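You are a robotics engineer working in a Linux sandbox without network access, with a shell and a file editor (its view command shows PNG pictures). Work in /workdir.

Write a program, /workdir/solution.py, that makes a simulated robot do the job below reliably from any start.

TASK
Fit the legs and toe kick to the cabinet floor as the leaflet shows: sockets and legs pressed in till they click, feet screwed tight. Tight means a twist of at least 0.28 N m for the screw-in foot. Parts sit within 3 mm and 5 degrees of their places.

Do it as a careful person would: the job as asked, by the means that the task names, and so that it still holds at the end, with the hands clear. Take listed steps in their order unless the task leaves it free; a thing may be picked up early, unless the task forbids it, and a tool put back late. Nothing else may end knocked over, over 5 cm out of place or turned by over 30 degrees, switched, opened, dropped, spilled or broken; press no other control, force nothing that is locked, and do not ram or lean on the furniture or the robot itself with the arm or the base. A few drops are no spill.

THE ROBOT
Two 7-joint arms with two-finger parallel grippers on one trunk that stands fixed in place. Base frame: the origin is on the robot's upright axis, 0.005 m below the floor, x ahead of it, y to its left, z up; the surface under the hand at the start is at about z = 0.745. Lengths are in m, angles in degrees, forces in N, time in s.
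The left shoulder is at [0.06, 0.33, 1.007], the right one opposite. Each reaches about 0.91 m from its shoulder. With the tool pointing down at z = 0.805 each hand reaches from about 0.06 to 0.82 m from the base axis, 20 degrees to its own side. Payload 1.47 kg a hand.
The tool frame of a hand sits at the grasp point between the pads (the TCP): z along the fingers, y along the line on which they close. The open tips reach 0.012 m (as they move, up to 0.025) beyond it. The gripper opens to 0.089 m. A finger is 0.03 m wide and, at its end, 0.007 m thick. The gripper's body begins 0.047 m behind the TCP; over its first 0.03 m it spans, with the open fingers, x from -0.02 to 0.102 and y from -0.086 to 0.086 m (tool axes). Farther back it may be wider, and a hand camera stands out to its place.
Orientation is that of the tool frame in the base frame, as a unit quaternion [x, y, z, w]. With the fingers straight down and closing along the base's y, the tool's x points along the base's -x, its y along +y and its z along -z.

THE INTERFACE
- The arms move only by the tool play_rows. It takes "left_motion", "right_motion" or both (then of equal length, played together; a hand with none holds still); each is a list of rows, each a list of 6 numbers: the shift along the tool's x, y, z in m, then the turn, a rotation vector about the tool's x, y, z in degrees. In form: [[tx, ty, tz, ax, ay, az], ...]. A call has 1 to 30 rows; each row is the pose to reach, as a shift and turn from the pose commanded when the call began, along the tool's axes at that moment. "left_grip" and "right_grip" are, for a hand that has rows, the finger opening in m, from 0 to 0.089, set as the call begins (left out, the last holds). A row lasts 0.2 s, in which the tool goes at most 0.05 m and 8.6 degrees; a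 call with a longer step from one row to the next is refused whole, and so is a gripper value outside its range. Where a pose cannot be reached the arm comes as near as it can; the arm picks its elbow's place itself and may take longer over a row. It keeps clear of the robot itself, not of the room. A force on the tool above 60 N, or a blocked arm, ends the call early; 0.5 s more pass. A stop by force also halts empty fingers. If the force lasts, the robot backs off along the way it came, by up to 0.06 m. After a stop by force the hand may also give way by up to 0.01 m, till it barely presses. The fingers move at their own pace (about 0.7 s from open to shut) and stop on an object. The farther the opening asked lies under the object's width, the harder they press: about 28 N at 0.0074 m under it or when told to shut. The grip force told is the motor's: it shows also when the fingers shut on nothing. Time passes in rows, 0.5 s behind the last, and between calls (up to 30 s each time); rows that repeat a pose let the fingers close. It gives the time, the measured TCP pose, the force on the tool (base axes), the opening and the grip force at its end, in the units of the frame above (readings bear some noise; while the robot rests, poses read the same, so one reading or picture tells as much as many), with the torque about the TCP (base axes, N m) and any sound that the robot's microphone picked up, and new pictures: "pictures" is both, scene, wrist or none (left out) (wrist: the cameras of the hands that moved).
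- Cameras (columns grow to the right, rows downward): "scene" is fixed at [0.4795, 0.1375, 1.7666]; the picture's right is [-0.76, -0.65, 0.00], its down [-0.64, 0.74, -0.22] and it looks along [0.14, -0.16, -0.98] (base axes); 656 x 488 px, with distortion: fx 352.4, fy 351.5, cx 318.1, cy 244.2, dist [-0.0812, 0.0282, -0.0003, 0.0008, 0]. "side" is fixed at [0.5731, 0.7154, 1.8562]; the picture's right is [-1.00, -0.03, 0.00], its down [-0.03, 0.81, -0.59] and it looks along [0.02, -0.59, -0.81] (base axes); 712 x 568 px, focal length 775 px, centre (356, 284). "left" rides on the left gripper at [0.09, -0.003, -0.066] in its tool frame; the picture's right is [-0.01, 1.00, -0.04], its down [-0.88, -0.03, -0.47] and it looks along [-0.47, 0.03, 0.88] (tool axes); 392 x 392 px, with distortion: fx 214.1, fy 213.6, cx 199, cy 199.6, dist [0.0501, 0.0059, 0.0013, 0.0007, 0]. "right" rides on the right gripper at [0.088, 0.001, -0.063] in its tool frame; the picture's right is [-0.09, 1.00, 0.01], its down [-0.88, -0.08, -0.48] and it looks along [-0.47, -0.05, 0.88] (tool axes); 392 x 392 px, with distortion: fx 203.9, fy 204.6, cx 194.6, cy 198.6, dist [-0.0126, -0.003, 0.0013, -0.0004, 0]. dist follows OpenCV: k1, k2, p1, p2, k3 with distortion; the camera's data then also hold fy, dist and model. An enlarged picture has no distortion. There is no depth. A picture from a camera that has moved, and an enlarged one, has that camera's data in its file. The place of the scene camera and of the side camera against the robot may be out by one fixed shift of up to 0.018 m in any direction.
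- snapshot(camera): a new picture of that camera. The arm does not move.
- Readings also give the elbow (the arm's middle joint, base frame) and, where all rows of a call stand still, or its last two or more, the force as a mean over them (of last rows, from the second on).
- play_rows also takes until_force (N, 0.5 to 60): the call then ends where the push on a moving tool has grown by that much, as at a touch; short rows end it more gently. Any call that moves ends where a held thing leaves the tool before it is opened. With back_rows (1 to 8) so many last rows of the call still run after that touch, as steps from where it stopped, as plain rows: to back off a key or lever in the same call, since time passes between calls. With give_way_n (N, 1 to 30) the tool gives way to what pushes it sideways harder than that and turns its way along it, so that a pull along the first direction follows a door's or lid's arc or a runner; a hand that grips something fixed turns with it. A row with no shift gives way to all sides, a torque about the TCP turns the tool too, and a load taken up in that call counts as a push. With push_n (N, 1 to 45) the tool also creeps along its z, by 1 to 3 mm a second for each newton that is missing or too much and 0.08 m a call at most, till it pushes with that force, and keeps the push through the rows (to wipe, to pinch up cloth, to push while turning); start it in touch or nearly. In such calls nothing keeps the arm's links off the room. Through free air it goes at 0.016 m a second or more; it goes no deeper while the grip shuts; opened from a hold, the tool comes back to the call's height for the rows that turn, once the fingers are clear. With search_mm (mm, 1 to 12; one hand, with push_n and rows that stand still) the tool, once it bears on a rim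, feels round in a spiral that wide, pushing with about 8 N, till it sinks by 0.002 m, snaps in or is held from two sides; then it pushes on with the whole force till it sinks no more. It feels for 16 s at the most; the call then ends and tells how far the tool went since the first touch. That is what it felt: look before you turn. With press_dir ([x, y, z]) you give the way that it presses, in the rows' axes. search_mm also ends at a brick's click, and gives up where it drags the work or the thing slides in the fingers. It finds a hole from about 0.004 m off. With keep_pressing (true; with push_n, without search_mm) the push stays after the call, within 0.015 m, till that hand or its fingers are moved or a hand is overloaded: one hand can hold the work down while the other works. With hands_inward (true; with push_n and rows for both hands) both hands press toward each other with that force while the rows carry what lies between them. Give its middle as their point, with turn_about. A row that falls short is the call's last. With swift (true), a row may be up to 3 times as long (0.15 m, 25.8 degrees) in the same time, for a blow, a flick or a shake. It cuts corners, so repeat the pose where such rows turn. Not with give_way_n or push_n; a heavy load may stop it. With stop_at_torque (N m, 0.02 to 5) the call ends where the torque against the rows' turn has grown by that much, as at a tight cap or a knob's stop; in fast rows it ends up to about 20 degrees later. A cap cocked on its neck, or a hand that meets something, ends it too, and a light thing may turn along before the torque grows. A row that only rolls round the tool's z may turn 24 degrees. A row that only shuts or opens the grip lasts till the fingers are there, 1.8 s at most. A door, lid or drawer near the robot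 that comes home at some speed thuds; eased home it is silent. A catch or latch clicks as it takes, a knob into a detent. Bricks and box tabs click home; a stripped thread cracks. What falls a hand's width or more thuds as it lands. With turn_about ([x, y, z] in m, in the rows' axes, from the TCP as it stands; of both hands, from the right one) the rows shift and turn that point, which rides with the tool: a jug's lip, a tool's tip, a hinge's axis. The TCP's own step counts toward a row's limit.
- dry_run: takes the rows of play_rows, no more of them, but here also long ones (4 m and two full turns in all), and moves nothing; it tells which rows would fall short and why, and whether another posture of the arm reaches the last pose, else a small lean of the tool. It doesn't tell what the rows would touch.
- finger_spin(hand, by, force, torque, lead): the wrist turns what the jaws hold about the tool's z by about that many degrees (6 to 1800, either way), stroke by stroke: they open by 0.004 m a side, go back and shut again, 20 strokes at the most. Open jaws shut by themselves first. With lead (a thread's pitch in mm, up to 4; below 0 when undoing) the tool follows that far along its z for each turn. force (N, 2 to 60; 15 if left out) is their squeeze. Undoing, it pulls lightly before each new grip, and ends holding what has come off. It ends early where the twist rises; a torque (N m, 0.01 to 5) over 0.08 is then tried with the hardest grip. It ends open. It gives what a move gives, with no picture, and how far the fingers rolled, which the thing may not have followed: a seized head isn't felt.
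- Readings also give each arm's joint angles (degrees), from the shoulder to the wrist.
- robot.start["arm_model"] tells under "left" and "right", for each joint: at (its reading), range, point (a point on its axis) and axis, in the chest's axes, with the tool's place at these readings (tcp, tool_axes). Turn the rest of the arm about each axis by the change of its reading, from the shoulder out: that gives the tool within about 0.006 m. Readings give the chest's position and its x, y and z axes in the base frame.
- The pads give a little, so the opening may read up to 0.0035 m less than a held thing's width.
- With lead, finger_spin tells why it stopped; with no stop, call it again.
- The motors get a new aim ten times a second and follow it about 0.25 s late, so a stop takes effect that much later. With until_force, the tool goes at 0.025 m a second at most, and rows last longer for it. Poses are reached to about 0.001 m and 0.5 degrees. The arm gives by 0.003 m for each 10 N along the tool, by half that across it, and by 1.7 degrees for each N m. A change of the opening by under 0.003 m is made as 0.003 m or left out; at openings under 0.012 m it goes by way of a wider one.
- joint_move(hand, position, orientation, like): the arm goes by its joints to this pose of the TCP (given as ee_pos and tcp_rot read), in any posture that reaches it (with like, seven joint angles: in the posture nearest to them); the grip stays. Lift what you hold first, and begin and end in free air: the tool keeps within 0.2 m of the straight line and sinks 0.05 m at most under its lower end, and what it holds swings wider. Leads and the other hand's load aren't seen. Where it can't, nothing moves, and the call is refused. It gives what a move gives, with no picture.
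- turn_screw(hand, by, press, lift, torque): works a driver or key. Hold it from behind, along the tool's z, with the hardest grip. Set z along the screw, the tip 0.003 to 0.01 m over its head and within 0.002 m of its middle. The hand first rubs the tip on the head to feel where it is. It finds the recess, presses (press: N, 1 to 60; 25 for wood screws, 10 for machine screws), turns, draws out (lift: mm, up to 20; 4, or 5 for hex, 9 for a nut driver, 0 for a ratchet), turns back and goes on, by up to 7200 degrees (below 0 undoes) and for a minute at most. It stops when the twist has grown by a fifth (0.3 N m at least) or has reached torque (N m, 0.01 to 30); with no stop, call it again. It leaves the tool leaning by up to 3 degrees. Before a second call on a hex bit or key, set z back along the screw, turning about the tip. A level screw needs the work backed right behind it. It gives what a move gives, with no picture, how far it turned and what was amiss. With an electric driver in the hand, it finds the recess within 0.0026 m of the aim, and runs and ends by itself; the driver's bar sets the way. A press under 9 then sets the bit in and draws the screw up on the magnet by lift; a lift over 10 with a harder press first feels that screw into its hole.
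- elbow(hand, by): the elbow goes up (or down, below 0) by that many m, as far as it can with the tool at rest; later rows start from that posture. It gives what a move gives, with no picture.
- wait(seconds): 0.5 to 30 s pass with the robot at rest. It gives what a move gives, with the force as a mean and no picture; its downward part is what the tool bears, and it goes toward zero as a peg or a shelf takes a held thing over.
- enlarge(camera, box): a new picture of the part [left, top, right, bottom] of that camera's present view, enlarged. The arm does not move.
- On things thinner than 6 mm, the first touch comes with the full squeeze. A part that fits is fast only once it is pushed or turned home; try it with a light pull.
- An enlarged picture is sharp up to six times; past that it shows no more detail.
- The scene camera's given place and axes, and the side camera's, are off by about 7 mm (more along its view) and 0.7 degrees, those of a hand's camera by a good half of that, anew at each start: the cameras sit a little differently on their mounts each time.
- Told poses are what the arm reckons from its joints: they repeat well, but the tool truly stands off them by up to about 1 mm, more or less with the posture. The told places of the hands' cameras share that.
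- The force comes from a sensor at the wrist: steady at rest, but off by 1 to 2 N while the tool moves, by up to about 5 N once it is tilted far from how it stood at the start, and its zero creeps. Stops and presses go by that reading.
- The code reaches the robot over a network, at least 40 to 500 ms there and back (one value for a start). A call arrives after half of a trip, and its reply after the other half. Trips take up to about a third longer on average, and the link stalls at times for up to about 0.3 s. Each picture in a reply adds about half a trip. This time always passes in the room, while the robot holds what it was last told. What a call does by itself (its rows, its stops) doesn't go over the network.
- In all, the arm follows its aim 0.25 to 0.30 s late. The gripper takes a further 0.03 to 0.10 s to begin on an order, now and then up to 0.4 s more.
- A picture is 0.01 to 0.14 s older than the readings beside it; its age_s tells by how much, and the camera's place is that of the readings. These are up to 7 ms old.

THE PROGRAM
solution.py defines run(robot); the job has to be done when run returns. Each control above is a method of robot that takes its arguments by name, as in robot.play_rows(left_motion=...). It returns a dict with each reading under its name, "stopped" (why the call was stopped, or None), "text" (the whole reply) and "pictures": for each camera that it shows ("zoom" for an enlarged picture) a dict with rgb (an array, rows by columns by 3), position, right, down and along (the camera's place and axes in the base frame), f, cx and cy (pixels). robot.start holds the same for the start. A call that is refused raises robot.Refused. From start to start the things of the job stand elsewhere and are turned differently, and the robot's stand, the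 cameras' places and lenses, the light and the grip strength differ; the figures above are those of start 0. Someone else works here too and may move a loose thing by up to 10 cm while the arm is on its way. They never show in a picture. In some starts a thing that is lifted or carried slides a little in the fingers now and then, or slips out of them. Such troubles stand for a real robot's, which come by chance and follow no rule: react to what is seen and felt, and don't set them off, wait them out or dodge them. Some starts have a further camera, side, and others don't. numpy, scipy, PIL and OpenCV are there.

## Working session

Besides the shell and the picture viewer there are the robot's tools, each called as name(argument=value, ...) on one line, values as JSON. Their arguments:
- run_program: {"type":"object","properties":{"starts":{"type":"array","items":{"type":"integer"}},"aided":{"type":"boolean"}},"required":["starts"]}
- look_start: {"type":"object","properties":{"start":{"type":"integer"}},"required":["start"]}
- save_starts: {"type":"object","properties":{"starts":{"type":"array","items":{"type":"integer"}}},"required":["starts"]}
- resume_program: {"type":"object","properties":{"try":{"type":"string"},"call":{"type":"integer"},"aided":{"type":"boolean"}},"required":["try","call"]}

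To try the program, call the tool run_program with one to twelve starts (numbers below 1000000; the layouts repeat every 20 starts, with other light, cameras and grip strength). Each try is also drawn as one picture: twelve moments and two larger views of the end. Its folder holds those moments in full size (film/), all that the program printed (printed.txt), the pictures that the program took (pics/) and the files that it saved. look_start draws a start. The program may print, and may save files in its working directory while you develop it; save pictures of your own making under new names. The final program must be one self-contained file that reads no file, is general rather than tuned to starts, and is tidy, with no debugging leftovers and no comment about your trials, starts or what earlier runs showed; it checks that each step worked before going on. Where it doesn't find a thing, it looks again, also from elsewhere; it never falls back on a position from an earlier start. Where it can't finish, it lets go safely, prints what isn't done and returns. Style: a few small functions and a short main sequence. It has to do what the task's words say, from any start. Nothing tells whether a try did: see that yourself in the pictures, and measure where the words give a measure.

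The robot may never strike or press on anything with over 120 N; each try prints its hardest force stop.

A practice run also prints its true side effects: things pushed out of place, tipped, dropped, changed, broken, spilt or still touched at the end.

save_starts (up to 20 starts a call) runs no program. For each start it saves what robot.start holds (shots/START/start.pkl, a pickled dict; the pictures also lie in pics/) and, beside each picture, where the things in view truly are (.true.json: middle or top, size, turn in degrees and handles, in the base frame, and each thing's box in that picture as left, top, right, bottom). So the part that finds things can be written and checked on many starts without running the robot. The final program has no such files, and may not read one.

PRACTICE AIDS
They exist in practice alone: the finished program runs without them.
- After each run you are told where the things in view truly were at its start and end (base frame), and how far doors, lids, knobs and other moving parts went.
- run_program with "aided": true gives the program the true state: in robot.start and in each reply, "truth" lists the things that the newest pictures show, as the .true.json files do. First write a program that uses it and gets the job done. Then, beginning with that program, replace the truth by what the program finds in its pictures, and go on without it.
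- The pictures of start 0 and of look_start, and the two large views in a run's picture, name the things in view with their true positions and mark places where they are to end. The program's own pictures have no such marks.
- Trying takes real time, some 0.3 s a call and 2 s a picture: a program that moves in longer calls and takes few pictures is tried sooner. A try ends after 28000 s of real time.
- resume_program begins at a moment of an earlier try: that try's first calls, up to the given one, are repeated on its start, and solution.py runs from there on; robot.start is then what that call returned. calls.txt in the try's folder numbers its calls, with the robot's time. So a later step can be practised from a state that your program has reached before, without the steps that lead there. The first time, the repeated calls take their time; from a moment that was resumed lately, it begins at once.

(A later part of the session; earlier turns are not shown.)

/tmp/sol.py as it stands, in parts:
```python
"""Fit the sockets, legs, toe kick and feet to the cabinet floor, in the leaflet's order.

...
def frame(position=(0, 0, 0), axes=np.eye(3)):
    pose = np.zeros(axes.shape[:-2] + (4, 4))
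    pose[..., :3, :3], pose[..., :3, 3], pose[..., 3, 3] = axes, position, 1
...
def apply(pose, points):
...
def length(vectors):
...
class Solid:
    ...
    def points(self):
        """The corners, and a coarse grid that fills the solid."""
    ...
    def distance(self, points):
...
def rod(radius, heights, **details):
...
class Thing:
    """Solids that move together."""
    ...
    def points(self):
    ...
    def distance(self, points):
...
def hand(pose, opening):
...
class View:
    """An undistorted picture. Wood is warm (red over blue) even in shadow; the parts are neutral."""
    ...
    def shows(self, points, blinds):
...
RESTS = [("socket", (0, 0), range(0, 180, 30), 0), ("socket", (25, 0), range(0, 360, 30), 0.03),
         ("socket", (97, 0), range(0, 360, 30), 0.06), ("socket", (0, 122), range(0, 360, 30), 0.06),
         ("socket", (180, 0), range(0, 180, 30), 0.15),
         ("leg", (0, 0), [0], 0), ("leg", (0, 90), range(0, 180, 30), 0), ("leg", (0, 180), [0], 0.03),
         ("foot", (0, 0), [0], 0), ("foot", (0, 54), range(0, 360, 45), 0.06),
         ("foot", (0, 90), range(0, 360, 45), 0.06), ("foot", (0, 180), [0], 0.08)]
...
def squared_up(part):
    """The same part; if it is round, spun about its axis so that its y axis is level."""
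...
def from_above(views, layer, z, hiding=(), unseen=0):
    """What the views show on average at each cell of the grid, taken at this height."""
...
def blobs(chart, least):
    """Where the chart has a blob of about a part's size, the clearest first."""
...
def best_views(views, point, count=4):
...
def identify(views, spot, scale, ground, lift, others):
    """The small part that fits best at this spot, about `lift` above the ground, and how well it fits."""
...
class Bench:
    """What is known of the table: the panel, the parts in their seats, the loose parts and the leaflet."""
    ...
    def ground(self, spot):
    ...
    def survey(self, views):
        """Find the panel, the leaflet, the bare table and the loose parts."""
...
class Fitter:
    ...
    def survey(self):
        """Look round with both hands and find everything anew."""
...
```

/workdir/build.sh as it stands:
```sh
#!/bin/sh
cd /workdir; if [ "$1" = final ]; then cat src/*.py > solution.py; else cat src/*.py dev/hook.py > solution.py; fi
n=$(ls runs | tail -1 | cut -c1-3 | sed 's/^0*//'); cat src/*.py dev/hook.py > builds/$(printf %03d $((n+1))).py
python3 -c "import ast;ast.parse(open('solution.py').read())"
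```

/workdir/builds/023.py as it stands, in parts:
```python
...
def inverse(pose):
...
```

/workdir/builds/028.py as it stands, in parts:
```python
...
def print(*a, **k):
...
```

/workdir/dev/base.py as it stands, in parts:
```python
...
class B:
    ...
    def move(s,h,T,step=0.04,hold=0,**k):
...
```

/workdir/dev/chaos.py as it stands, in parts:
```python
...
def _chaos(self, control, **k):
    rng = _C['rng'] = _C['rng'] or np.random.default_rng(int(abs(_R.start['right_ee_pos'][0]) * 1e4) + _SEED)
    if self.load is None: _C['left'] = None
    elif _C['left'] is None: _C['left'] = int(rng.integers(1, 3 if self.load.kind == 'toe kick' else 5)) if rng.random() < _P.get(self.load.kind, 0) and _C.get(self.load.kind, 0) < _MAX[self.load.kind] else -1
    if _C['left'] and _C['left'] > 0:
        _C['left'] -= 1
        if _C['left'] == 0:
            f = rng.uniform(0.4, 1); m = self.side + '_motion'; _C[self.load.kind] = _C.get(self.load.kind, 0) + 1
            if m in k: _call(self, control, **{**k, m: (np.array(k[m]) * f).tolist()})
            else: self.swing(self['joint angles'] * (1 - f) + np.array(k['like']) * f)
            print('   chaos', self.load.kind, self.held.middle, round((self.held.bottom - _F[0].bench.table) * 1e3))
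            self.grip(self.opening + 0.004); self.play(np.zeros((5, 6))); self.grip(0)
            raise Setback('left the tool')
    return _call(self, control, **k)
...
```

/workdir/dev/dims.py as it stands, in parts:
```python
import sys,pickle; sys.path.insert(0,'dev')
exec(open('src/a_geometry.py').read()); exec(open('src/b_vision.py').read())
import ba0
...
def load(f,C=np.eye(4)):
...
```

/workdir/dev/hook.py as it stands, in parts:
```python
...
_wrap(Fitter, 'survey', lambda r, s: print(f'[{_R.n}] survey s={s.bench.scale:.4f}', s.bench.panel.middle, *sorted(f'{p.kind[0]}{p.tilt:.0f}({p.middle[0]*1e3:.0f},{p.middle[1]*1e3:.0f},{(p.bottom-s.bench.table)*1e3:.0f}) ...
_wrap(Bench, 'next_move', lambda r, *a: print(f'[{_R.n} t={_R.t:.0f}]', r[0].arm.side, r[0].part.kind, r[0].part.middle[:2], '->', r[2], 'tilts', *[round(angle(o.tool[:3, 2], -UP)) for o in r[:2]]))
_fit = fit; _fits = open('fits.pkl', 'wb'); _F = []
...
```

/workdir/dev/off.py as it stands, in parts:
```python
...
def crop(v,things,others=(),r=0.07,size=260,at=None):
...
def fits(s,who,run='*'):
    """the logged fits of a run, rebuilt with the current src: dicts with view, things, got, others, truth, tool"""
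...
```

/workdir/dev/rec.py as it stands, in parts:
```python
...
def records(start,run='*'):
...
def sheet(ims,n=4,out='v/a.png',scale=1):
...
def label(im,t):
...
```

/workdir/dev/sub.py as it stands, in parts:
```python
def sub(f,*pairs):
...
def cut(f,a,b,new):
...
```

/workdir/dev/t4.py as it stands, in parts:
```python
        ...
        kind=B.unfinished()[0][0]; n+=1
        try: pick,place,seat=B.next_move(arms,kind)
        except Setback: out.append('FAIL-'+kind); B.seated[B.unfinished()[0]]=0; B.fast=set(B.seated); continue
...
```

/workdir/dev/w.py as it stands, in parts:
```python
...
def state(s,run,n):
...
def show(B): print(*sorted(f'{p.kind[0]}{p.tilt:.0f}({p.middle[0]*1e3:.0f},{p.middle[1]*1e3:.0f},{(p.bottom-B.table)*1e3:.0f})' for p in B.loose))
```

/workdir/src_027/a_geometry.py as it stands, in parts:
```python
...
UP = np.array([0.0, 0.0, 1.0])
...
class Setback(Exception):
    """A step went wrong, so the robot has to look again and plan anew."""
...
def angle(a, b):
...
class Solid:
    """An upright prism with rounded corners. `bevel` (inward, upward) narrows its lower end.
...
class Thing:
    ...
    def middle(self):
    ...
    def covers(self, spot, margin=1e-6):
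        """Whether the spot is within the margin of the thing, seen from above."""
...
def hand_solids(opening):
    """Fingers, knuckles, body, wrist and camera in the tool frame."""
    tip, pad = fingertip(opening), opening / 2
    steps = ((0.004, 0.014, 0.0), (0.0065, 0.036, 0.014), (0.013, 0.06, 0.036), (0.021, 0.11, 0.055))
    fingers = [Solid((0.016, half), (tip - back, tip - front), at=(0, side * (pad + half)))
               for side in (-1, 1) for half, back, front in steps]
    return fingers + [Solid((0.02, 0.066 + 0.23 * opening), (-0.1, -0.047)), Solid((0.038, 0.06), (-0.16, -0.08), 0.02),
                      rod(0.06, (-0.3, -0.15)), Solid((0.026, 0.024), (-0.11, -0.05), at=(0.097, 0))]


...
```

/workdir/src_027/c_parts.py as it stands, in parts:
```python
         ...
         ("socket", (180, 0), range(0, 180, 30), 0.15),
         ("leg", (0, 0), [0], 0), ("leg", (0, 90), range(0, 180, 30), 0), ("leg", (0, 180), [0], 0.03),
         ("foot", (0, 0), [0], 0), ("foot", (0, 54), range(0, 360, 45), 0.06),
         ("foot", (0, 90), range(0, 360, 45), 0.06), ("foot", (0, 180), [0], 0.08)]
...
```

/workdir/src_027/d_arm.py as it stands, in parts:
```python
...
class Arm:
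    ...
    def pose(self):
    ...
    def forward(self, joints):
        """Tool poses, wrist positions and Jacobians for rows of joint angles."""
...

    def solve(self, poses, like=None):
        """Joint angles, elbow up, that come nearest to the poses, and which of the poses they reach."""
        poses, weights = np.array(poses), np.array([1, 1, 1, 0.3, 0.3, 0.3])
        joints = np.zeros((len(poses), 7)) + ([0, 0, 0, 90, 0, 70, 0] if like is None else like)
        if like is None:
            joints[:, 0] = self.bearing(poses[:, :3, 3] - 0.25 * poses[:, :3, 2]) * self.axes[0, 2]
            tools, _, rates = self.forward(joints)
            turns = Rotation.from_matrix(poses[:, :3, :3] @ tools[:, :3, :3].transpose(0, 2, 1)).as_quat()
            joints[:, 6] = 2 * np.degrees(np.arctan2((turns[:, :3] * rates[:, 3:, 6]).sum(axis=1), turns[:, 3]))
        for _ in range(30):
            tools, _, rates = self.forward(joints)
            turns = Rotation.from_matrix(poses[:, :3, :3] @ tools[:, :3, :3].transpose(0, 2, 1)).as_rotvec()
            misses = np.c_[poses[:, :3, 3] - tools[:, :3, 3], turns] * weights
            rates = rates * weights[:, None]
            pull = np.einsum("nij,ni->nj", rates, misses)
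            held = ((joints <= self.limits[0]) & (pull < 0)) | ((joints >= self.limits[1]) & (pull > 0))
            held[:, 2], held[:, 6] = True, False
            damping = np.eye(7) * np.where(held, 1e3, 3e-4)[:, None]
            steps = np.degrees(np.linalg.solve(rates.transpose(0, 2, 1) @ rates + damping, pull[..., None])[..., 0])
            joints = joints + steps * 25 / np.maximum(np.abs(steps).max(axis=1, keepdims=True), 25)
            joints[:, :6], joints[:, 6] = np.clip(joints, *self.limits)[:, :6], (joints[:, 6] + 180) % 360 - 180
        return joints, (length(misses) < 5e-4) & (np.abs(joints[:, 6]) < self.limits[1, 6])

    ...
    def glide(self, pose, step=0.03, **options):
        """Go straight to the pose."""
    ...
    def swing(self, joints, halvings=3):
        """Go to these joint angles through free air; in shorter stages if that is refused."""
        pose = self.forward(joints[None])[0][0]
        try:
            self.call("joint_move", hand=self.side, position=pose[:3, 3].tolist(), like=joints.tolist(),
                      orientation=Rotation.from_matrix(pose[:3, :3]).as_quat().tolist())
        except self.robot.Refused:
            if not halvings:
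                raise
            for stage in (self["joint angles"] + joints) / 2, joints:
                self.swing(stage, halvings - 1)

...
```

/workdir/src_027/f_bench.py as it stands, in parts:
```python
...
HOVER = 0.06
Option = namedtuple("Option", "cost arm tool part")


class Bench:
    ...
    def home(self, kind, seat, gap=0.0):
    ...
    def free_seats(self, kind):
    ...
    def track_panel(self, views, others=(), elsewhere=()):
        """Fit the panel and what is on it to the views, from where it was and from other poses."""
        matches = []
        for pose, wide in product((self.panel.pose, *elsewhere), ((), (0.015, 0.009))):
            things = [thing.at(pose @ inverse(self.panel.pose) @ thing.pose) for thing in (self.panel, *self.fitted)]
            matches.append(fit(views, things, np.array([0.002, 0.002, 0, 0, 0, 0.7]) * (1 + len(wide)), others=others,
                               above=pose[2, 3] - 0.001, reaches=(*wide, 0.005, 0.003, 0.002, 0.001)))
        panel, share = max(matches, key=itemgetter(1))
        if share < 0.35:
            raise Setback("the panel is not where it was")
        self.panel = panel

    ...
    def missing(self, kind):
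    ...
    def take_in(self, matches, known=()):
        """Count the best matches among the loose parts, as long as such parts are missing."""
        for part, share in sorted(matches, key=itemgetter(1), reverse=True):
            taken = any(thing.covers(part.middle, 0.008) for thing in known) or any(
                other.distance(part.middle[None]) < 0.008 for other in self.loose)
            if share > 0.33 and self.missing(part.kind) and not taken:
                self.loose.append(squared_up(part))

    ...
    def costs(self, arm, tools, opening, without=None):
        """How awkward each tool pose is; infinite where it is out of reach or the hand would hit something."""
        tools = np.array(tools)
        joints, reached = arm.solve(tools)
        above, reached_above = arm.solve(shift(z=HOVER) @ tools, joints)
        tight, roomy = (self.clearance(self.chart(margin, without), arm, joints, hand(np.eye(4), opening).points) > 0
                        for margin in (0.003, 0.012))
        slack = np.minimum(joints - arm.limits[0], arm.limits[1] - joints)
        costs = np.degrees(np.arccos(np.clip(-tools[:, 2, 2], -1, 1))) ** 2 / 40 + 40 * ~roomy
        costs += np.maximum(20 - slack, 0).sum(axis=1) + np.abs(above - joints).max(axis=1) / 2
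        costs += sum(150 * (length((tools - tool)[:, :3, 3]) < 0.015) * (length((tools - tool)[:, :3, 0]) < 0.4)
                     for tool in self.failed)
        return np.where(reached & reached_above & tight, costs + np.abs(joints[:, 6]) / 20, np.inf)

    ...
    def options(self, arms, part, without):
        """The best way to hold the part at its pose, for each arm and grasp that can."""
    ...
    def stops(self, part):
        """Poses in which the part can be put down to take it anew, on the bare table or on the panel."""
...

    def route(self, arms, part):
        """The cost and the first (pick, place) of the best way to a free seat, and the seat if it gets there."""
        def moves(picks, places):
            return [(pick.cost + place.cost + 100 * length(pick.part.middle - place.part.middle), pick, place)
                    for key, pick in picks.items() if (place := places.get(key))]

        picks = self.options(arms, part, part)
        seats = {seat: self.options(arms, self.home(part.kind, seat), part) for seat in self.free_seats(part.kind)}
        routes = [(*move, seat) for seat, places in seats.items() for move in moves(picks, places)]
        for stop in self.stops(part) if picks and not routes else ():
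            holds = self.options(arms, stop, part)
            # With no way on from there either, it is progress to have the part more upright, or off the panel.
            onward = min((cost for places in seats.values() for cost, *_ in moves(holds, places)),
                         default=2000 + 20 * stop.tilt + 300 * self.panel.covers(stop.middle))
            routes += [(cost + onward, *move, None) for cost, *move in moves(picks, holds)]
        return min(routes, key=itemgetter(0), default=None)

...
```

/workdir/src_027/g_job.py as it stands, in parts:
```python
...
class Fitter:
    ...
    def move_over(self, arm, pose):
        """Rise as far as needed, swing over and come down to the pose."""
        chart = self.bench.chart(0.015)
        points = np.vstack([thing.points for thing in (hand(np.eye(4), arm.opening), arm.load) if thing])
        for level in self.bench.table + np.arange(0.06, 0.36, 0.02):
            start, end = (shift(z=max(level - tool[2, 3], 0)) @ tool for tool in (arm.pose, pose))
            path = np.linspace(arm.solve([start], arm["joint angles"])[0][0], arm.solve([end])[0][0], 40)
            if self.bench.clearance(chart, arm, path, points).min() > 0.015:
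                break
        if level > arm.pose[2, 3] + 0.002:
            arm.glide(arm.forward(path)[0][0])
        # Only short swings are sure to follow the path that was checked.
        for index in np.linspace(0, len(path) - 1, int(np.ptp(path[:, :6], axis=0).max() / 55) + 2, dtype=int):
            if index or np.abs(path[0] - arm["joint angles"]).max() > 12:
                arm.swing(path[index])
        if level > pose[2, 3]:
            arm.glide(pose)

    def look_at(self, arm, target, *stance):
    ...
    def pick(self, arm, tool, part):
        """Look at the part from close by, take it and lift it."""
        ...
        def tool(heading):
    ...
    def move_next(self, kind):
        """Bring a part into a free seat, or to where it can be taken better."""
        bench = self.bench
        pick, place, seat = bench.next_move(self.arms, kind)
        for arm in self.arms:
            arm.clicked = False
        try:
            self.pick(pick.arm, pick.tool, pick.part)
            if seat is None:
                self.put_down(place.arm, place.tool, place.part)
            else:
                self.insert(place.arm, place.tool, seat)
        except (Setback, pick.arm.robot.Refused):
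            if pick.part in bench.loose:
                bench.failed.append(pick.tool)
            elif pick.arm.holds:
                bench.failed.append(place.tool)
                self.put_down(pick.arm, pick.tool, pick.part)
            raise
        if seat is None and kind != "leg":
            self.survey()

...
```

View /workdir/v/a.png

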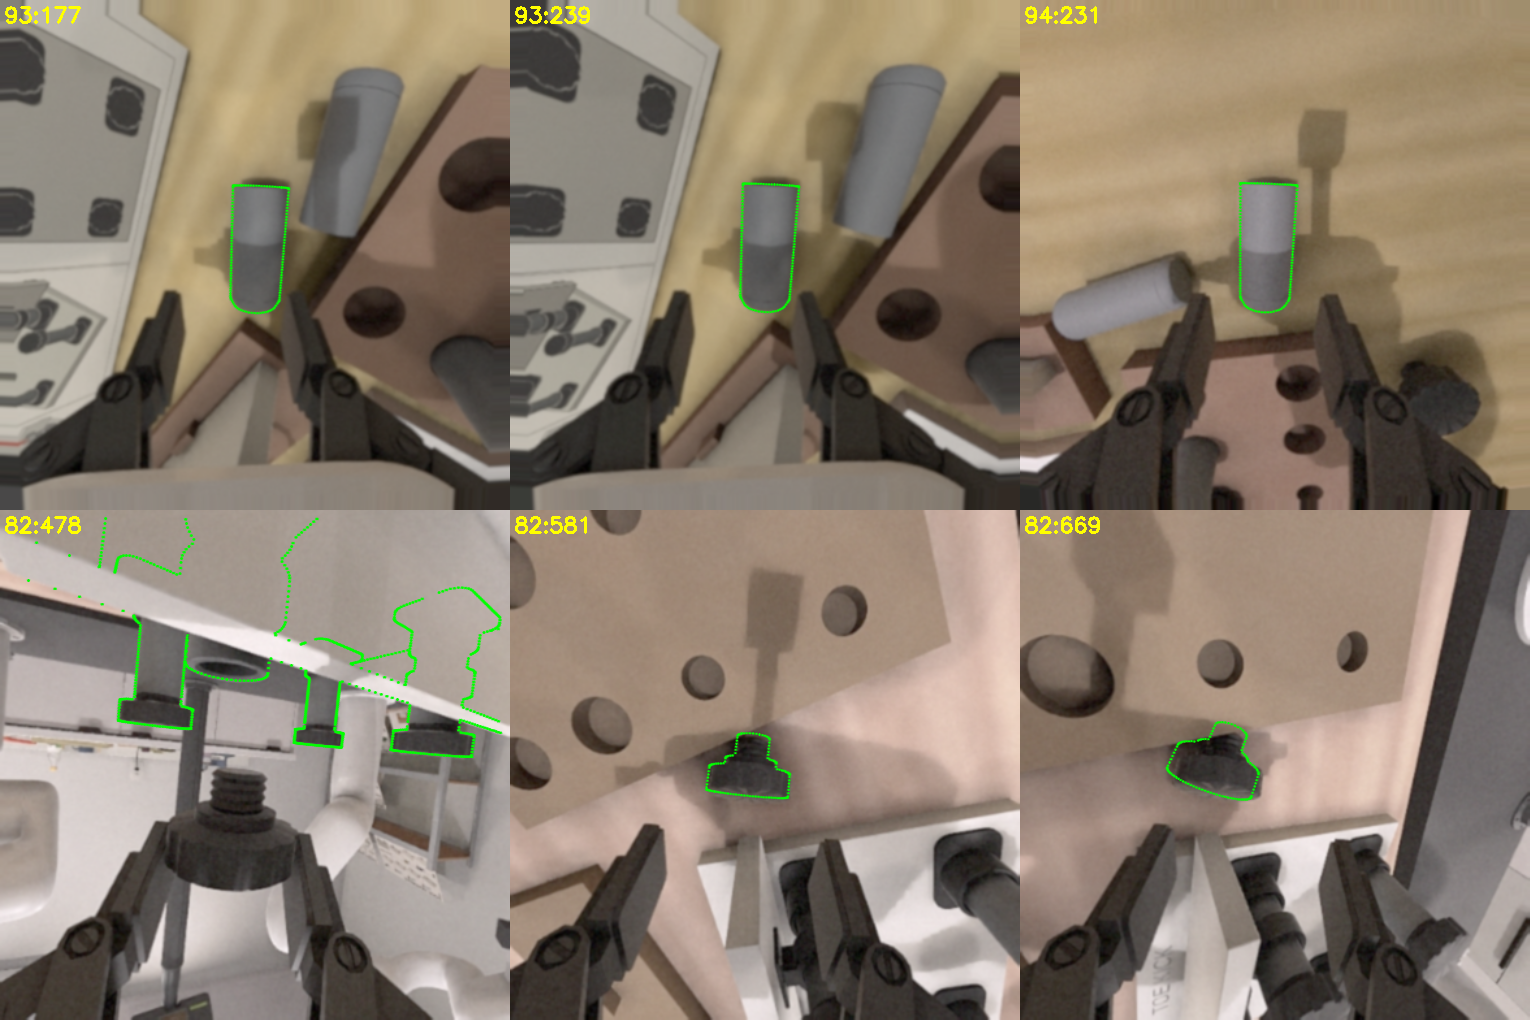

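```bash
cd /workdir; cat > /tmp/q.py <<'E'
import sys; sys.path[:0]=['dev']
from off import *
for s,n,cs in (93,177,(179,195)),(93,239,(241,257)):
    x=next(x for x in fits(s,['pick']) if x['n']==n); R=records(s)
    k=[t for t in x['truth'] if t['name']=='toe kick'][0]; kk=[o for o in x['others'] if o.kind=='toe kick'][0]
    print(k['centre'],k['size'],k['yaw'],apply(kk.pose,np.array([0,0.0132,0.042])*x['scale']),kk.solids[0].half*2)
    for c in cs:
        r=R[c][2]; T=frame(r['right_ee_pos'],Rotation.from_quat(r['right_tcp_rot']).as_matrix()); H=hand(T,.049)
        for o in x['others']:
            d=H.distance(o.points)
            if d.min()<.025: print(c,o.kind,round(d.min()*1e3,1),(apply(inverse(T),o.points[d.argmin()])*1e3).round())
        if c in(179,241): print(' dF',np.subtract(R[c+1][2]['right_ft_force'],r['right_ft_force'])@T[:3,:3],'dM',np.subtract(R[c+1][2]['right_moment'],r['right_moment'])@T[:3,:3])
E
python3 /tmp/q.py 2>&1 | cut -c1-200 | head -30
```

```text
[0.632, 0.116, 0.815] [0.325, 0.076, 0.09] -102.0 [0.6327 0.1161 0.8147] [0.3255 0.0172 0.0902]
179 toe kick 8.3 [-45. -15. -75.]
179 leg 24.0 [40. 34. 25.]
179 leg 24.4 [-20. 102. -72.]
 dF [ 0.4695 -1.9184 -2.6588] dM [-0.1389 -0.1954  0.0935]
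195 toe kick 7.7 [-44.   3. -75.]
[0.633, 0.117, 0.815] [0.325, 0.076, 0.09] -102.0 [0.6337 0.1175 0.8148] [0.3255 0.0172 0.0902]
241 toe kick 9.5 [-46.  -4. -75.]
 dF [ 1.2999  0.3438 -2.8674] dM [ 0.0209 -0.2248 -0.0269]
257 toe kick 9.3 [-46.  -3. -75.]
```

```bash
cd /workdir; cat > /tmp/q.py <<'E'
import sys; sys.path[:0]=['dev']
from off import *
ims=[]
for s in range(40):
    S=pickle.load(open(f'shots/{s}/start.pkl','rb'))
    if 'side' not in S['pictures']: continue
    v=View(S['pictures']['side'])
    for h in('left','right'):
        T=frame(S[h+'_ee_pos'],Rotation.from_quat(S[h+'_tcp_rot']).as_matrix()); m=apply(T,np.array([0,0,-.09])); d=(v.eye-m)/length(v.eye-m)
        if v.shows(m[None],[])[0]: ims.append((abs(d@T[:3,1]),label(crop(v,[Thing('r',[rod(.06,(-.2,-.075))],T)],r=.16,size=380,at=m),f'{s}{h}')))
sheet([x[1] for x in sorted(ims,key=lambda x:-x[0])[:4]],4)
E
rm -f v/a.png; python3 /tmp/q.py 2>&1 | cut -c1-200 | head
```

```text
(no output)
```

View /workdir/v/a.png

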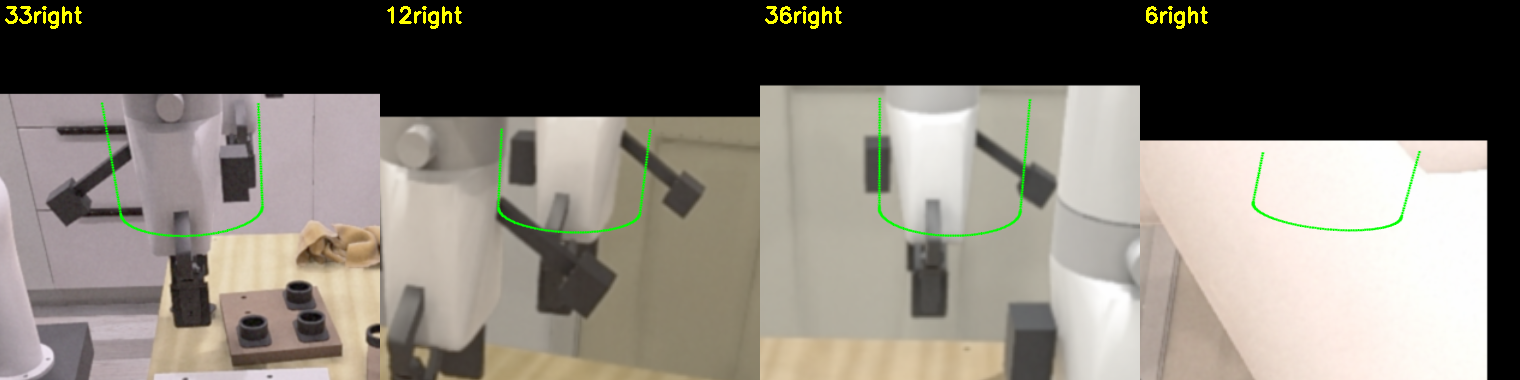

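```bash
cd /workdir; python3 - <<'E'
import sys; sys.path[:0]=['dev']
from sub import sub, cut
sub('src/a_geometry.py','''    """Fingers, knuckles, body, wrist and camera in the tool frame."""''','''    """Fingers, knuckles, body, wrist, camera and the box opposite it, in the tool frame."""''',
'''Solid((0.026, 0.024), (-0.11, -0.05), at=(0.097, 0))]''','''Solid((0.026, 0.024), (-0.11, -0.05), at=(0.097, 0)),
                      Solid((0.012, 0.025), (-0.15, -0.076), at=(-0.044, 0))]''')
f='src/f_bench.py'
sub(f,'''        if share < 0.35:
            raise Setback("the panel''','''        if share < 0.28:
            raise Setback("the panel''',
'''        costs += sum(150 *''','''        costs += 3 * np.maximum(60 - joints[:, 3], 0)  # a stretched arm leaves no room for corrections
        costs += sum(150 *''',
'''Option = namedtuple("Option", "cost arm tool part")
''','''Option = namedtuple("Option", "cost arm tool part")
Move = namedtuple("Move", "cost pick place seat")
''')
cut(f,'    def route(self, arms, part):',None,'''    def first_moves(self, arms, part):
        """The moves that bring the part to a free seat, else to a stop on the way there; the best first."""
        def moves(picks, places, seat=None, onward=0):
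            pairs = [(pick, places[key]) for key, pick in picks.items() if key in places]
            return [Move(pick.cost + place.cost + 100 * length(pick.part.middle - place.part.middle) + onward,
                         pick, place, seat) for pick, place in pairs]

        picks = self.options(arms, part, part)
        seats = {seat: self.options(arms, self.home(part.kind, seat), part) for seat in self.free_seats(part.kind)}
        found = [move for seat, places in seats.items() for move in moves(picks, places, seat)]
        for stop in self.stops(part) if picks and not found else ():
            holds = self.options(arms, stop, part)
            # With no way on from there either, it is progress to have the part more upright, or off the panel.
            onward = min((move.cost for places in seats.values() for move in moves(holds, places)),
                         default=2000 + 20 * stop.tilt + 300 * self.panel.covers(stop.middle))
            found += moves(picks, holds, onward=onward)
        return sorted(found, key=lambda move: move.cost)

    def next_move(self, arms, kind):
        """What lies on the panel goes first. An awkward leg goes early, while there is most room;
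        any other awkward part waits until its neighbours are gone, and its best seat is kept for it.
        """
        parts = [part for part in self.loose if part.kind == kind]
        for group in [part for part in parts if self.panel.covers(part.middle)], parts:
            choices = [moves for part in group if (moves := self.first_moves(arms, part))]
            choices.sort(key=lambda moves: moves[0].cost)
            if choices:
                hardest = choices[-1][0]
                if kind == "leg" or len(choices) == 1:
                    return hardest
                return min(choices[0], key=lambda move: move.cost + hardest.cost * (move.seat == hardest.seat))
        raise Setback(f"no {kind} found that can be brought to a free seat")
''')
g='src/g_job.py'
sub(g,'pick, place, seat = bench.next_move','_, pick, place, seat = bench.next_move',
'''        if level > pose[2, 3]:
            arm.glide(pose)
''','''        if level > pose[2, 3]:
            arm.glide(arm.tool_at(arm.solve([pose], path[-1])[0][0]))
''','''arm.glide(arm.forward(path)[0][0])''','''arm.glide(arm.tool_at(path[0]))''',
'''swing over and come down to the pose."""''','''swing over and come down to the pose, or as near to it as the arm can."""''')
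sub('src/d_arm.py','''    def solve(self, poses''','''    def tool_at(self, joints):
        return self.forward(joints[None])[0][0]

    def solve(self, poses''','''        pose = self.forward(joints[None])[0][0]
''','''        pose = self.tool_at(joints)
''')
sub('dev/hook.py',"r[0].arm.side, r[0].part.kind, r[0].part.middle[:2], '->', r[2], 'tilts', *[round(angle(o.tool[:3, 2], -UP)) for o in r[:2]]","r[1].arm.side, r[1].part.kind, r[1].part.middle[:2], '->', r[3], 'tilts', *[round(angle(o.tool[:3, 2], -UP)) for o in r[1:3]], round(r[0])")
sub('dev/t4.py','try: pick,place,seat=','try: _,pick,place,seat=')
E
(python3 dev/t4.py 0 10 > /tmp/t4a.txt 2>&1 &) ; python3 dev/t4.py 10 20 > /tmp/t4b.txt 2>&1; sleep 10; cut -c1-250 /tmp/t4a.txt | head -20; cut -c1-250 /tmp/t4b.txt | head -20
```

```text
0 sL2 sL1 sL0 sL3 lR~(15,15;159) lR1(52,38;188) lR0 lR2 lR3 tR0(30,30;155) fR0 fR3 fR2 fR1 41 s
1 sL2 sL0 sR1(15,15;119) sR3(25,0;160) lR0(47,45;256) lR1(52,38;202) lR3(52,38;197) lR2 tR0 fR1(15,15;66) fR2(15,15;74) fL3 fL0 25 s
2 sR2 sR1 sL3 sR0 lR~(15,0;191) lR3(52,38;184) lR1(47,45;277) lR0(47,45;265) lR2(45,45;204) tR0 fR3(15,15;65) fL0 fL2(15,15;96) fL1(24,30;135) 36 s
3 sL2 sL1 sL3 sR0 lR~ lR3(52,38;187) lR1(47,45;245) lR0 lR2 tR0 fR1 fR0 fR2(15,15;77) fR3(15,15;72) 39 s
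4 sR2 sR1 sL3 sR0(15,15;109) lR~ lR3(52,38;187) lR1(52,38;191) lR0(52,38;197) lR2 tR0 fR1 fL0 fR2 fR3(15,15;76) 38 s
5 sL0 sL1 sL3 sL2 lR~(15,15;187) lL0(52,38;211) lR3(52,38;204) lR1 lR2 tR0(30,30;167) fR3 fR2 fR0 fR1 39 s
6 sL0 sL1 sL3 sL2 lR~(15,0;207) lR1(52,38;198) lR~(15,0;191) lR0(52,38;195) lR3(47,45;234) lR2(52,38;195) tL0(15,15;98) fR3 fR2 fR0 fR1 59 s
7 sL3 sL0 sL2 sL1 lR3(54,38;380) lR2 lR1 lR0 tL0(15,15;105) fL3 fL1 fL0 fR2 28 s
8 sL1 sL2 sL3 sL0 lR1(45,45;216) lR3(45,45;197) lR0 lR2 tR0 fR1 fR0 fR2(15,15;79) fR3(15,15;78) 28 s
9 sL0 sL3 sL1 sL2(33,0;155) lR~ lR1(52,38;191) lR3(52,38;188) lR0 lR2 tR0 fR3 fR2(15,15;72) fR0(15,15;76) fR1(39,15;124) 38 s
10 sL0 sL1 sL3 sL2 lR~(15,15;153) lR1(52,38;191) lR3(45,45;255) lR0 lR2 tR0 fR1 fR2 fR0(15,15;76) fR3(15,15;68) 41 s
11 sL0 sL3 sL1 sL2(15,15;89) lR~(15,15;155) lR1(45,45;204) lR3(52,38;185) lR0 lR2 tL0 fL3 fL0 fL2 fR1 39 s
12 sL1 sL3 sR2(15,15;117) sL0(15,15;100) lL~(15,0;189) lL0(52,38;188) lL~(21,15;181) lL1(52,38;190) lR3(45,45;231) lR2 tR0 fR1 fR0 fR2(15,15;84) fL3 60 s
13 sL1 sL3 sL2(15,15;88) sL0(15,15;82) lR1(54,38;257) lR3(54,38;234) lR0 lR2 tL0 fL3 fL0 fL2(15,15;82) fR1 27 s
14 sL1 sL2 sL3(15,15;80) sR0(38,30;245) lR~(15,15;172) lR3(52,38;188) lR~(15,15;175) lR1(52,38;192) lR2(47,45;284) lR0 tL0 fL3 fL0 fL2 fR1 62 s
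15 sL2 sL1 sR3 sR0(15,15;92) lR~(15,0;184) lR3(52,38;186) lR~(15,15;142) lR1(52,38;190) lR0(52,38;194) lR2 tR0 fR1 fR0 fR2(15,15;77) fR3(15,15;77) 62 s
16 sL2 sL1 sL3 sL0 lR~(15,0;220) lL2(52,38;203) lR1 lR3 lR0(15,15;77) tL0 fL1 fL0 fL2 fR3 39 s
17 sL1 sL3 sL2(15,15;97) sL0(32,0;152) lR~ lR1(52,38;202) lR3(54,38;275) lR2 lR0(15,15;78) tL0 fL3 fL0 fL2(15,15;79) fR1 39 s
18 sR2 sR1 sL3 sR0(15,15;106) lR~(15,15;143) lR1(52,38;191) lR0 lR2 lR3(15,15;72) tR0 fR0 fR3(15,15;68) fL2 fL1(15,15;97) 40 s
19 sL3 sL2 sL0 sL1(25,0;150) lR~(15,15;187) lR0(45,45;202) lR2(52,38;196) lR1(45,45;199) lR3(45,45;207) tR0 fR2 fR3 fL1 fR0(15,15;91) 37 s
```

```bash
cd /workdir; cat > /tmp/q.py <<'E'
import sys; sys.path[:0]=['dev']
from w import *
import off
off.RESTS.append(("leg",(0,60),range(0,360,45),0.06))
ti=Bench.take_in
def take(s,m,known=()):
    print('  take',*[f'{p.kind[0]}{p.tilt:.0f}({p.middle[0]*1e3:.0f},{p.middle[1]*1e3:.0f}):{q:.2f}' for p,q in sorted(m,key=lambda x:-x[1]) if q>.2 and p.kind!='foot']); ti(s,m,known)
Bench.take_in=take
B,A,V,T=state(95,'028',300); t0=time.time(); B.survey(V); show(B); print(time.time()-t0)
c=np.array([.347,-.064,.782]); bl=blobs(from_above(V,'grey',B.table+.031*B.scale,B.fitted),.15); print([(b,[t.covers(b,.004) for t in B.fitted]) for b in bl if length(b-c[:2])<.06])
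p,q=identify(V,c[:2],B.scale,B.ground(c[:2]),.003,B.fitted); print(p.kind,p.tilt,p.middle,q)
B.loose.append(squared_up(p)); print([(round(m.cost),m.seat) for m in B.first_moves(A,B.loose[-1])[:3]])
sheet([crop(v,[p],B.fitted,at=c) for v in best_views(V,c)],4)
E
rm -f v/a.png; python3 /tmp/q.py 2>&1 | cut -c1-400 | head -20
```

```text
  take t0(627,15):0.82
  take l90(748,-253):0.73 l90(676,-369):0.68 l60(348,-64):0.65 l60(348,-64):0.60 l0(503,-240):0.59 l60(348,-64):0.59 l0(503,-240):0.56 l0(503,-240):0.50
  take l0(339,-105):0.28
f0(349,-308,5) f0(357,-225,5) f0(430,-316,5) f0(438,-234,4) l0(503,-240,3) l90(676,-369,1) l90(748,-253,1) t0(627,15,20)
50.881916522979736
[(array([ 0.352, -0.051]), [np.False_, np.False_, np.False_, np.False_])]
leg 59.99999999999999 [ 0.3483 -0.064   0.7821] 0.5916044546202441
[(154, 3), (158, 2), (162, 1)]
```

View /workdir/v/a.png

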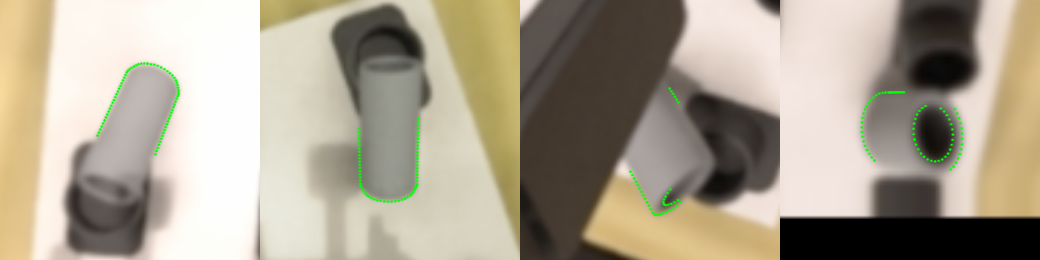

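```bash
cd /workdir; python3 - <<'E'
import sys; sys.path[:0]=['dev']
from sub import sub, cut
sub('src/c_parts.py','''         ("leg", (0, 0), [0], 0), ("leg", (0, 90), range(0, 180, 30), 0), ("leg", (0, 180), [0], 0.03),
''','''         ("leg", (0, 0), [0], 0), ("leg", (0, 62), range(0, 360, 45), 0.1),
         ("leg", (0, 90), range(0, 180, 30), 0), ("leg", (0, 180), [0], 0.03),
''')
cut('src/f_bench.py','''            taken = any(thing.covers(part.middle, 0.008)''','''                self.loose.append(squared_up(part))''','''            needed = 0.5 if any(thing.covers(part.middle, 0.008) for thing in known) else 0.33
            taken = any(other.distance(part.middle[None]) < 0.008 for other in (*self.loose, *known))
            if share > needed and self.missing(part.kind) and not taken:
''')
E
(python3 dev/t2.py x 028:95 028:94 028:82 026:63 025:48 025:41 026:68 026:69 > /tmp/a.txt 2>&1 &) ; python3 dev/t2.py y 028:93 028:75 028:78 026:61 026:62 026:64 025:49 025:47 026:65 026:66 026:70 026:71 026:60 > /tmp/b.txt 2>&1; while pgrep -f "dev/t2.py x 028" | grep -v $$ | xargs -r ps -o comm= -p | grep -q python; do sleep 5; done
```

```text
Still running in the background as job /tmp/bash_jobs.1000/1078b1221923 (pid 10173).
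```

```bash
cd /workdir; sleep 240; cut -c1-900 /tmp/a.txt | head; echo; cut -c1-900 /tmp/b.txt | head; ls /tmp/bash_jobs.1000/1078b1221923
```

```text
95/73 13 low 0.56 44s; 95/260 9 low 0.53 47s; 95/300 9 low 0.59 54s; 94/68 13 low 0.58 59s; 94/228 9 low 0.52 67s; 94/276 9 low 0.57 82s; 82/67 13 low 0.65 36s; 82/517 1 low 0.58 32s; 82/577 1 low 0.60 24s; 63/77 13 low 0.51 51s; 63/258 9 low 0.44 48s; 63/329 8 low 0.52 45s; 48/71 13 low 0.51 48s; 48/257 8 low 0.53 59s; 48/380 5 low 0.71 26s; 41/63 13 low 0.58 49s; 41/285 8 low 0.56 53s; 41/424 5 low 0.52 58s; 68/73 13 low 0.52 44s; 69/65 13 low 0.53 52s; 

93/65 13 low 0.54 44s; 93/236 9 low 0.56 45s; 93/296 9 low 0.55 55s; 75/162 13 low 0.58 46s; 75/308 9 low 0.55 42s; 78/66 13 low 0.57 51s; 78/491 1 low 0.74 17s; 61/73 13 low 0.54 47s; 61/280 9 low 0.53 59s; 61/454 5 low 0.73 31s; 62/67 13 low 0.61 37s; 62/300 6 low 0.64 30s; 62/502 2 low 0.63 30s; 64/68 13 low 0.49 52s; 64/329 7 low 0.52 46s; 64/602 1 low 0.76 34s; 49/66 13 low 0.45 50s; 49/228 8 low 0.58 MISS leg90 [ 0.707 -0.362  0.751] near socket97 18mm 0.27 56s;
49/345 6 low 0.63 34s; 47/68 13 low 0.51 67s; 47/228 10 low 0.49 83s; 47/391 7 low 0.50 67s; 65/64 13 low 0.51 45s; 66/67 13 low 0.60 54s; 70/66 13 low 0.48 52s; 71/67 13 low 0.51 51s; 60/65 13 low 0.57 55s; 
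pid
rc
stderr
stdout
waiter
```

```bash
cd /workdir; ./build.sh; awk 'length>120 {print FILENAME":"FNR}' src/*.py
```

```text
(no output)
```

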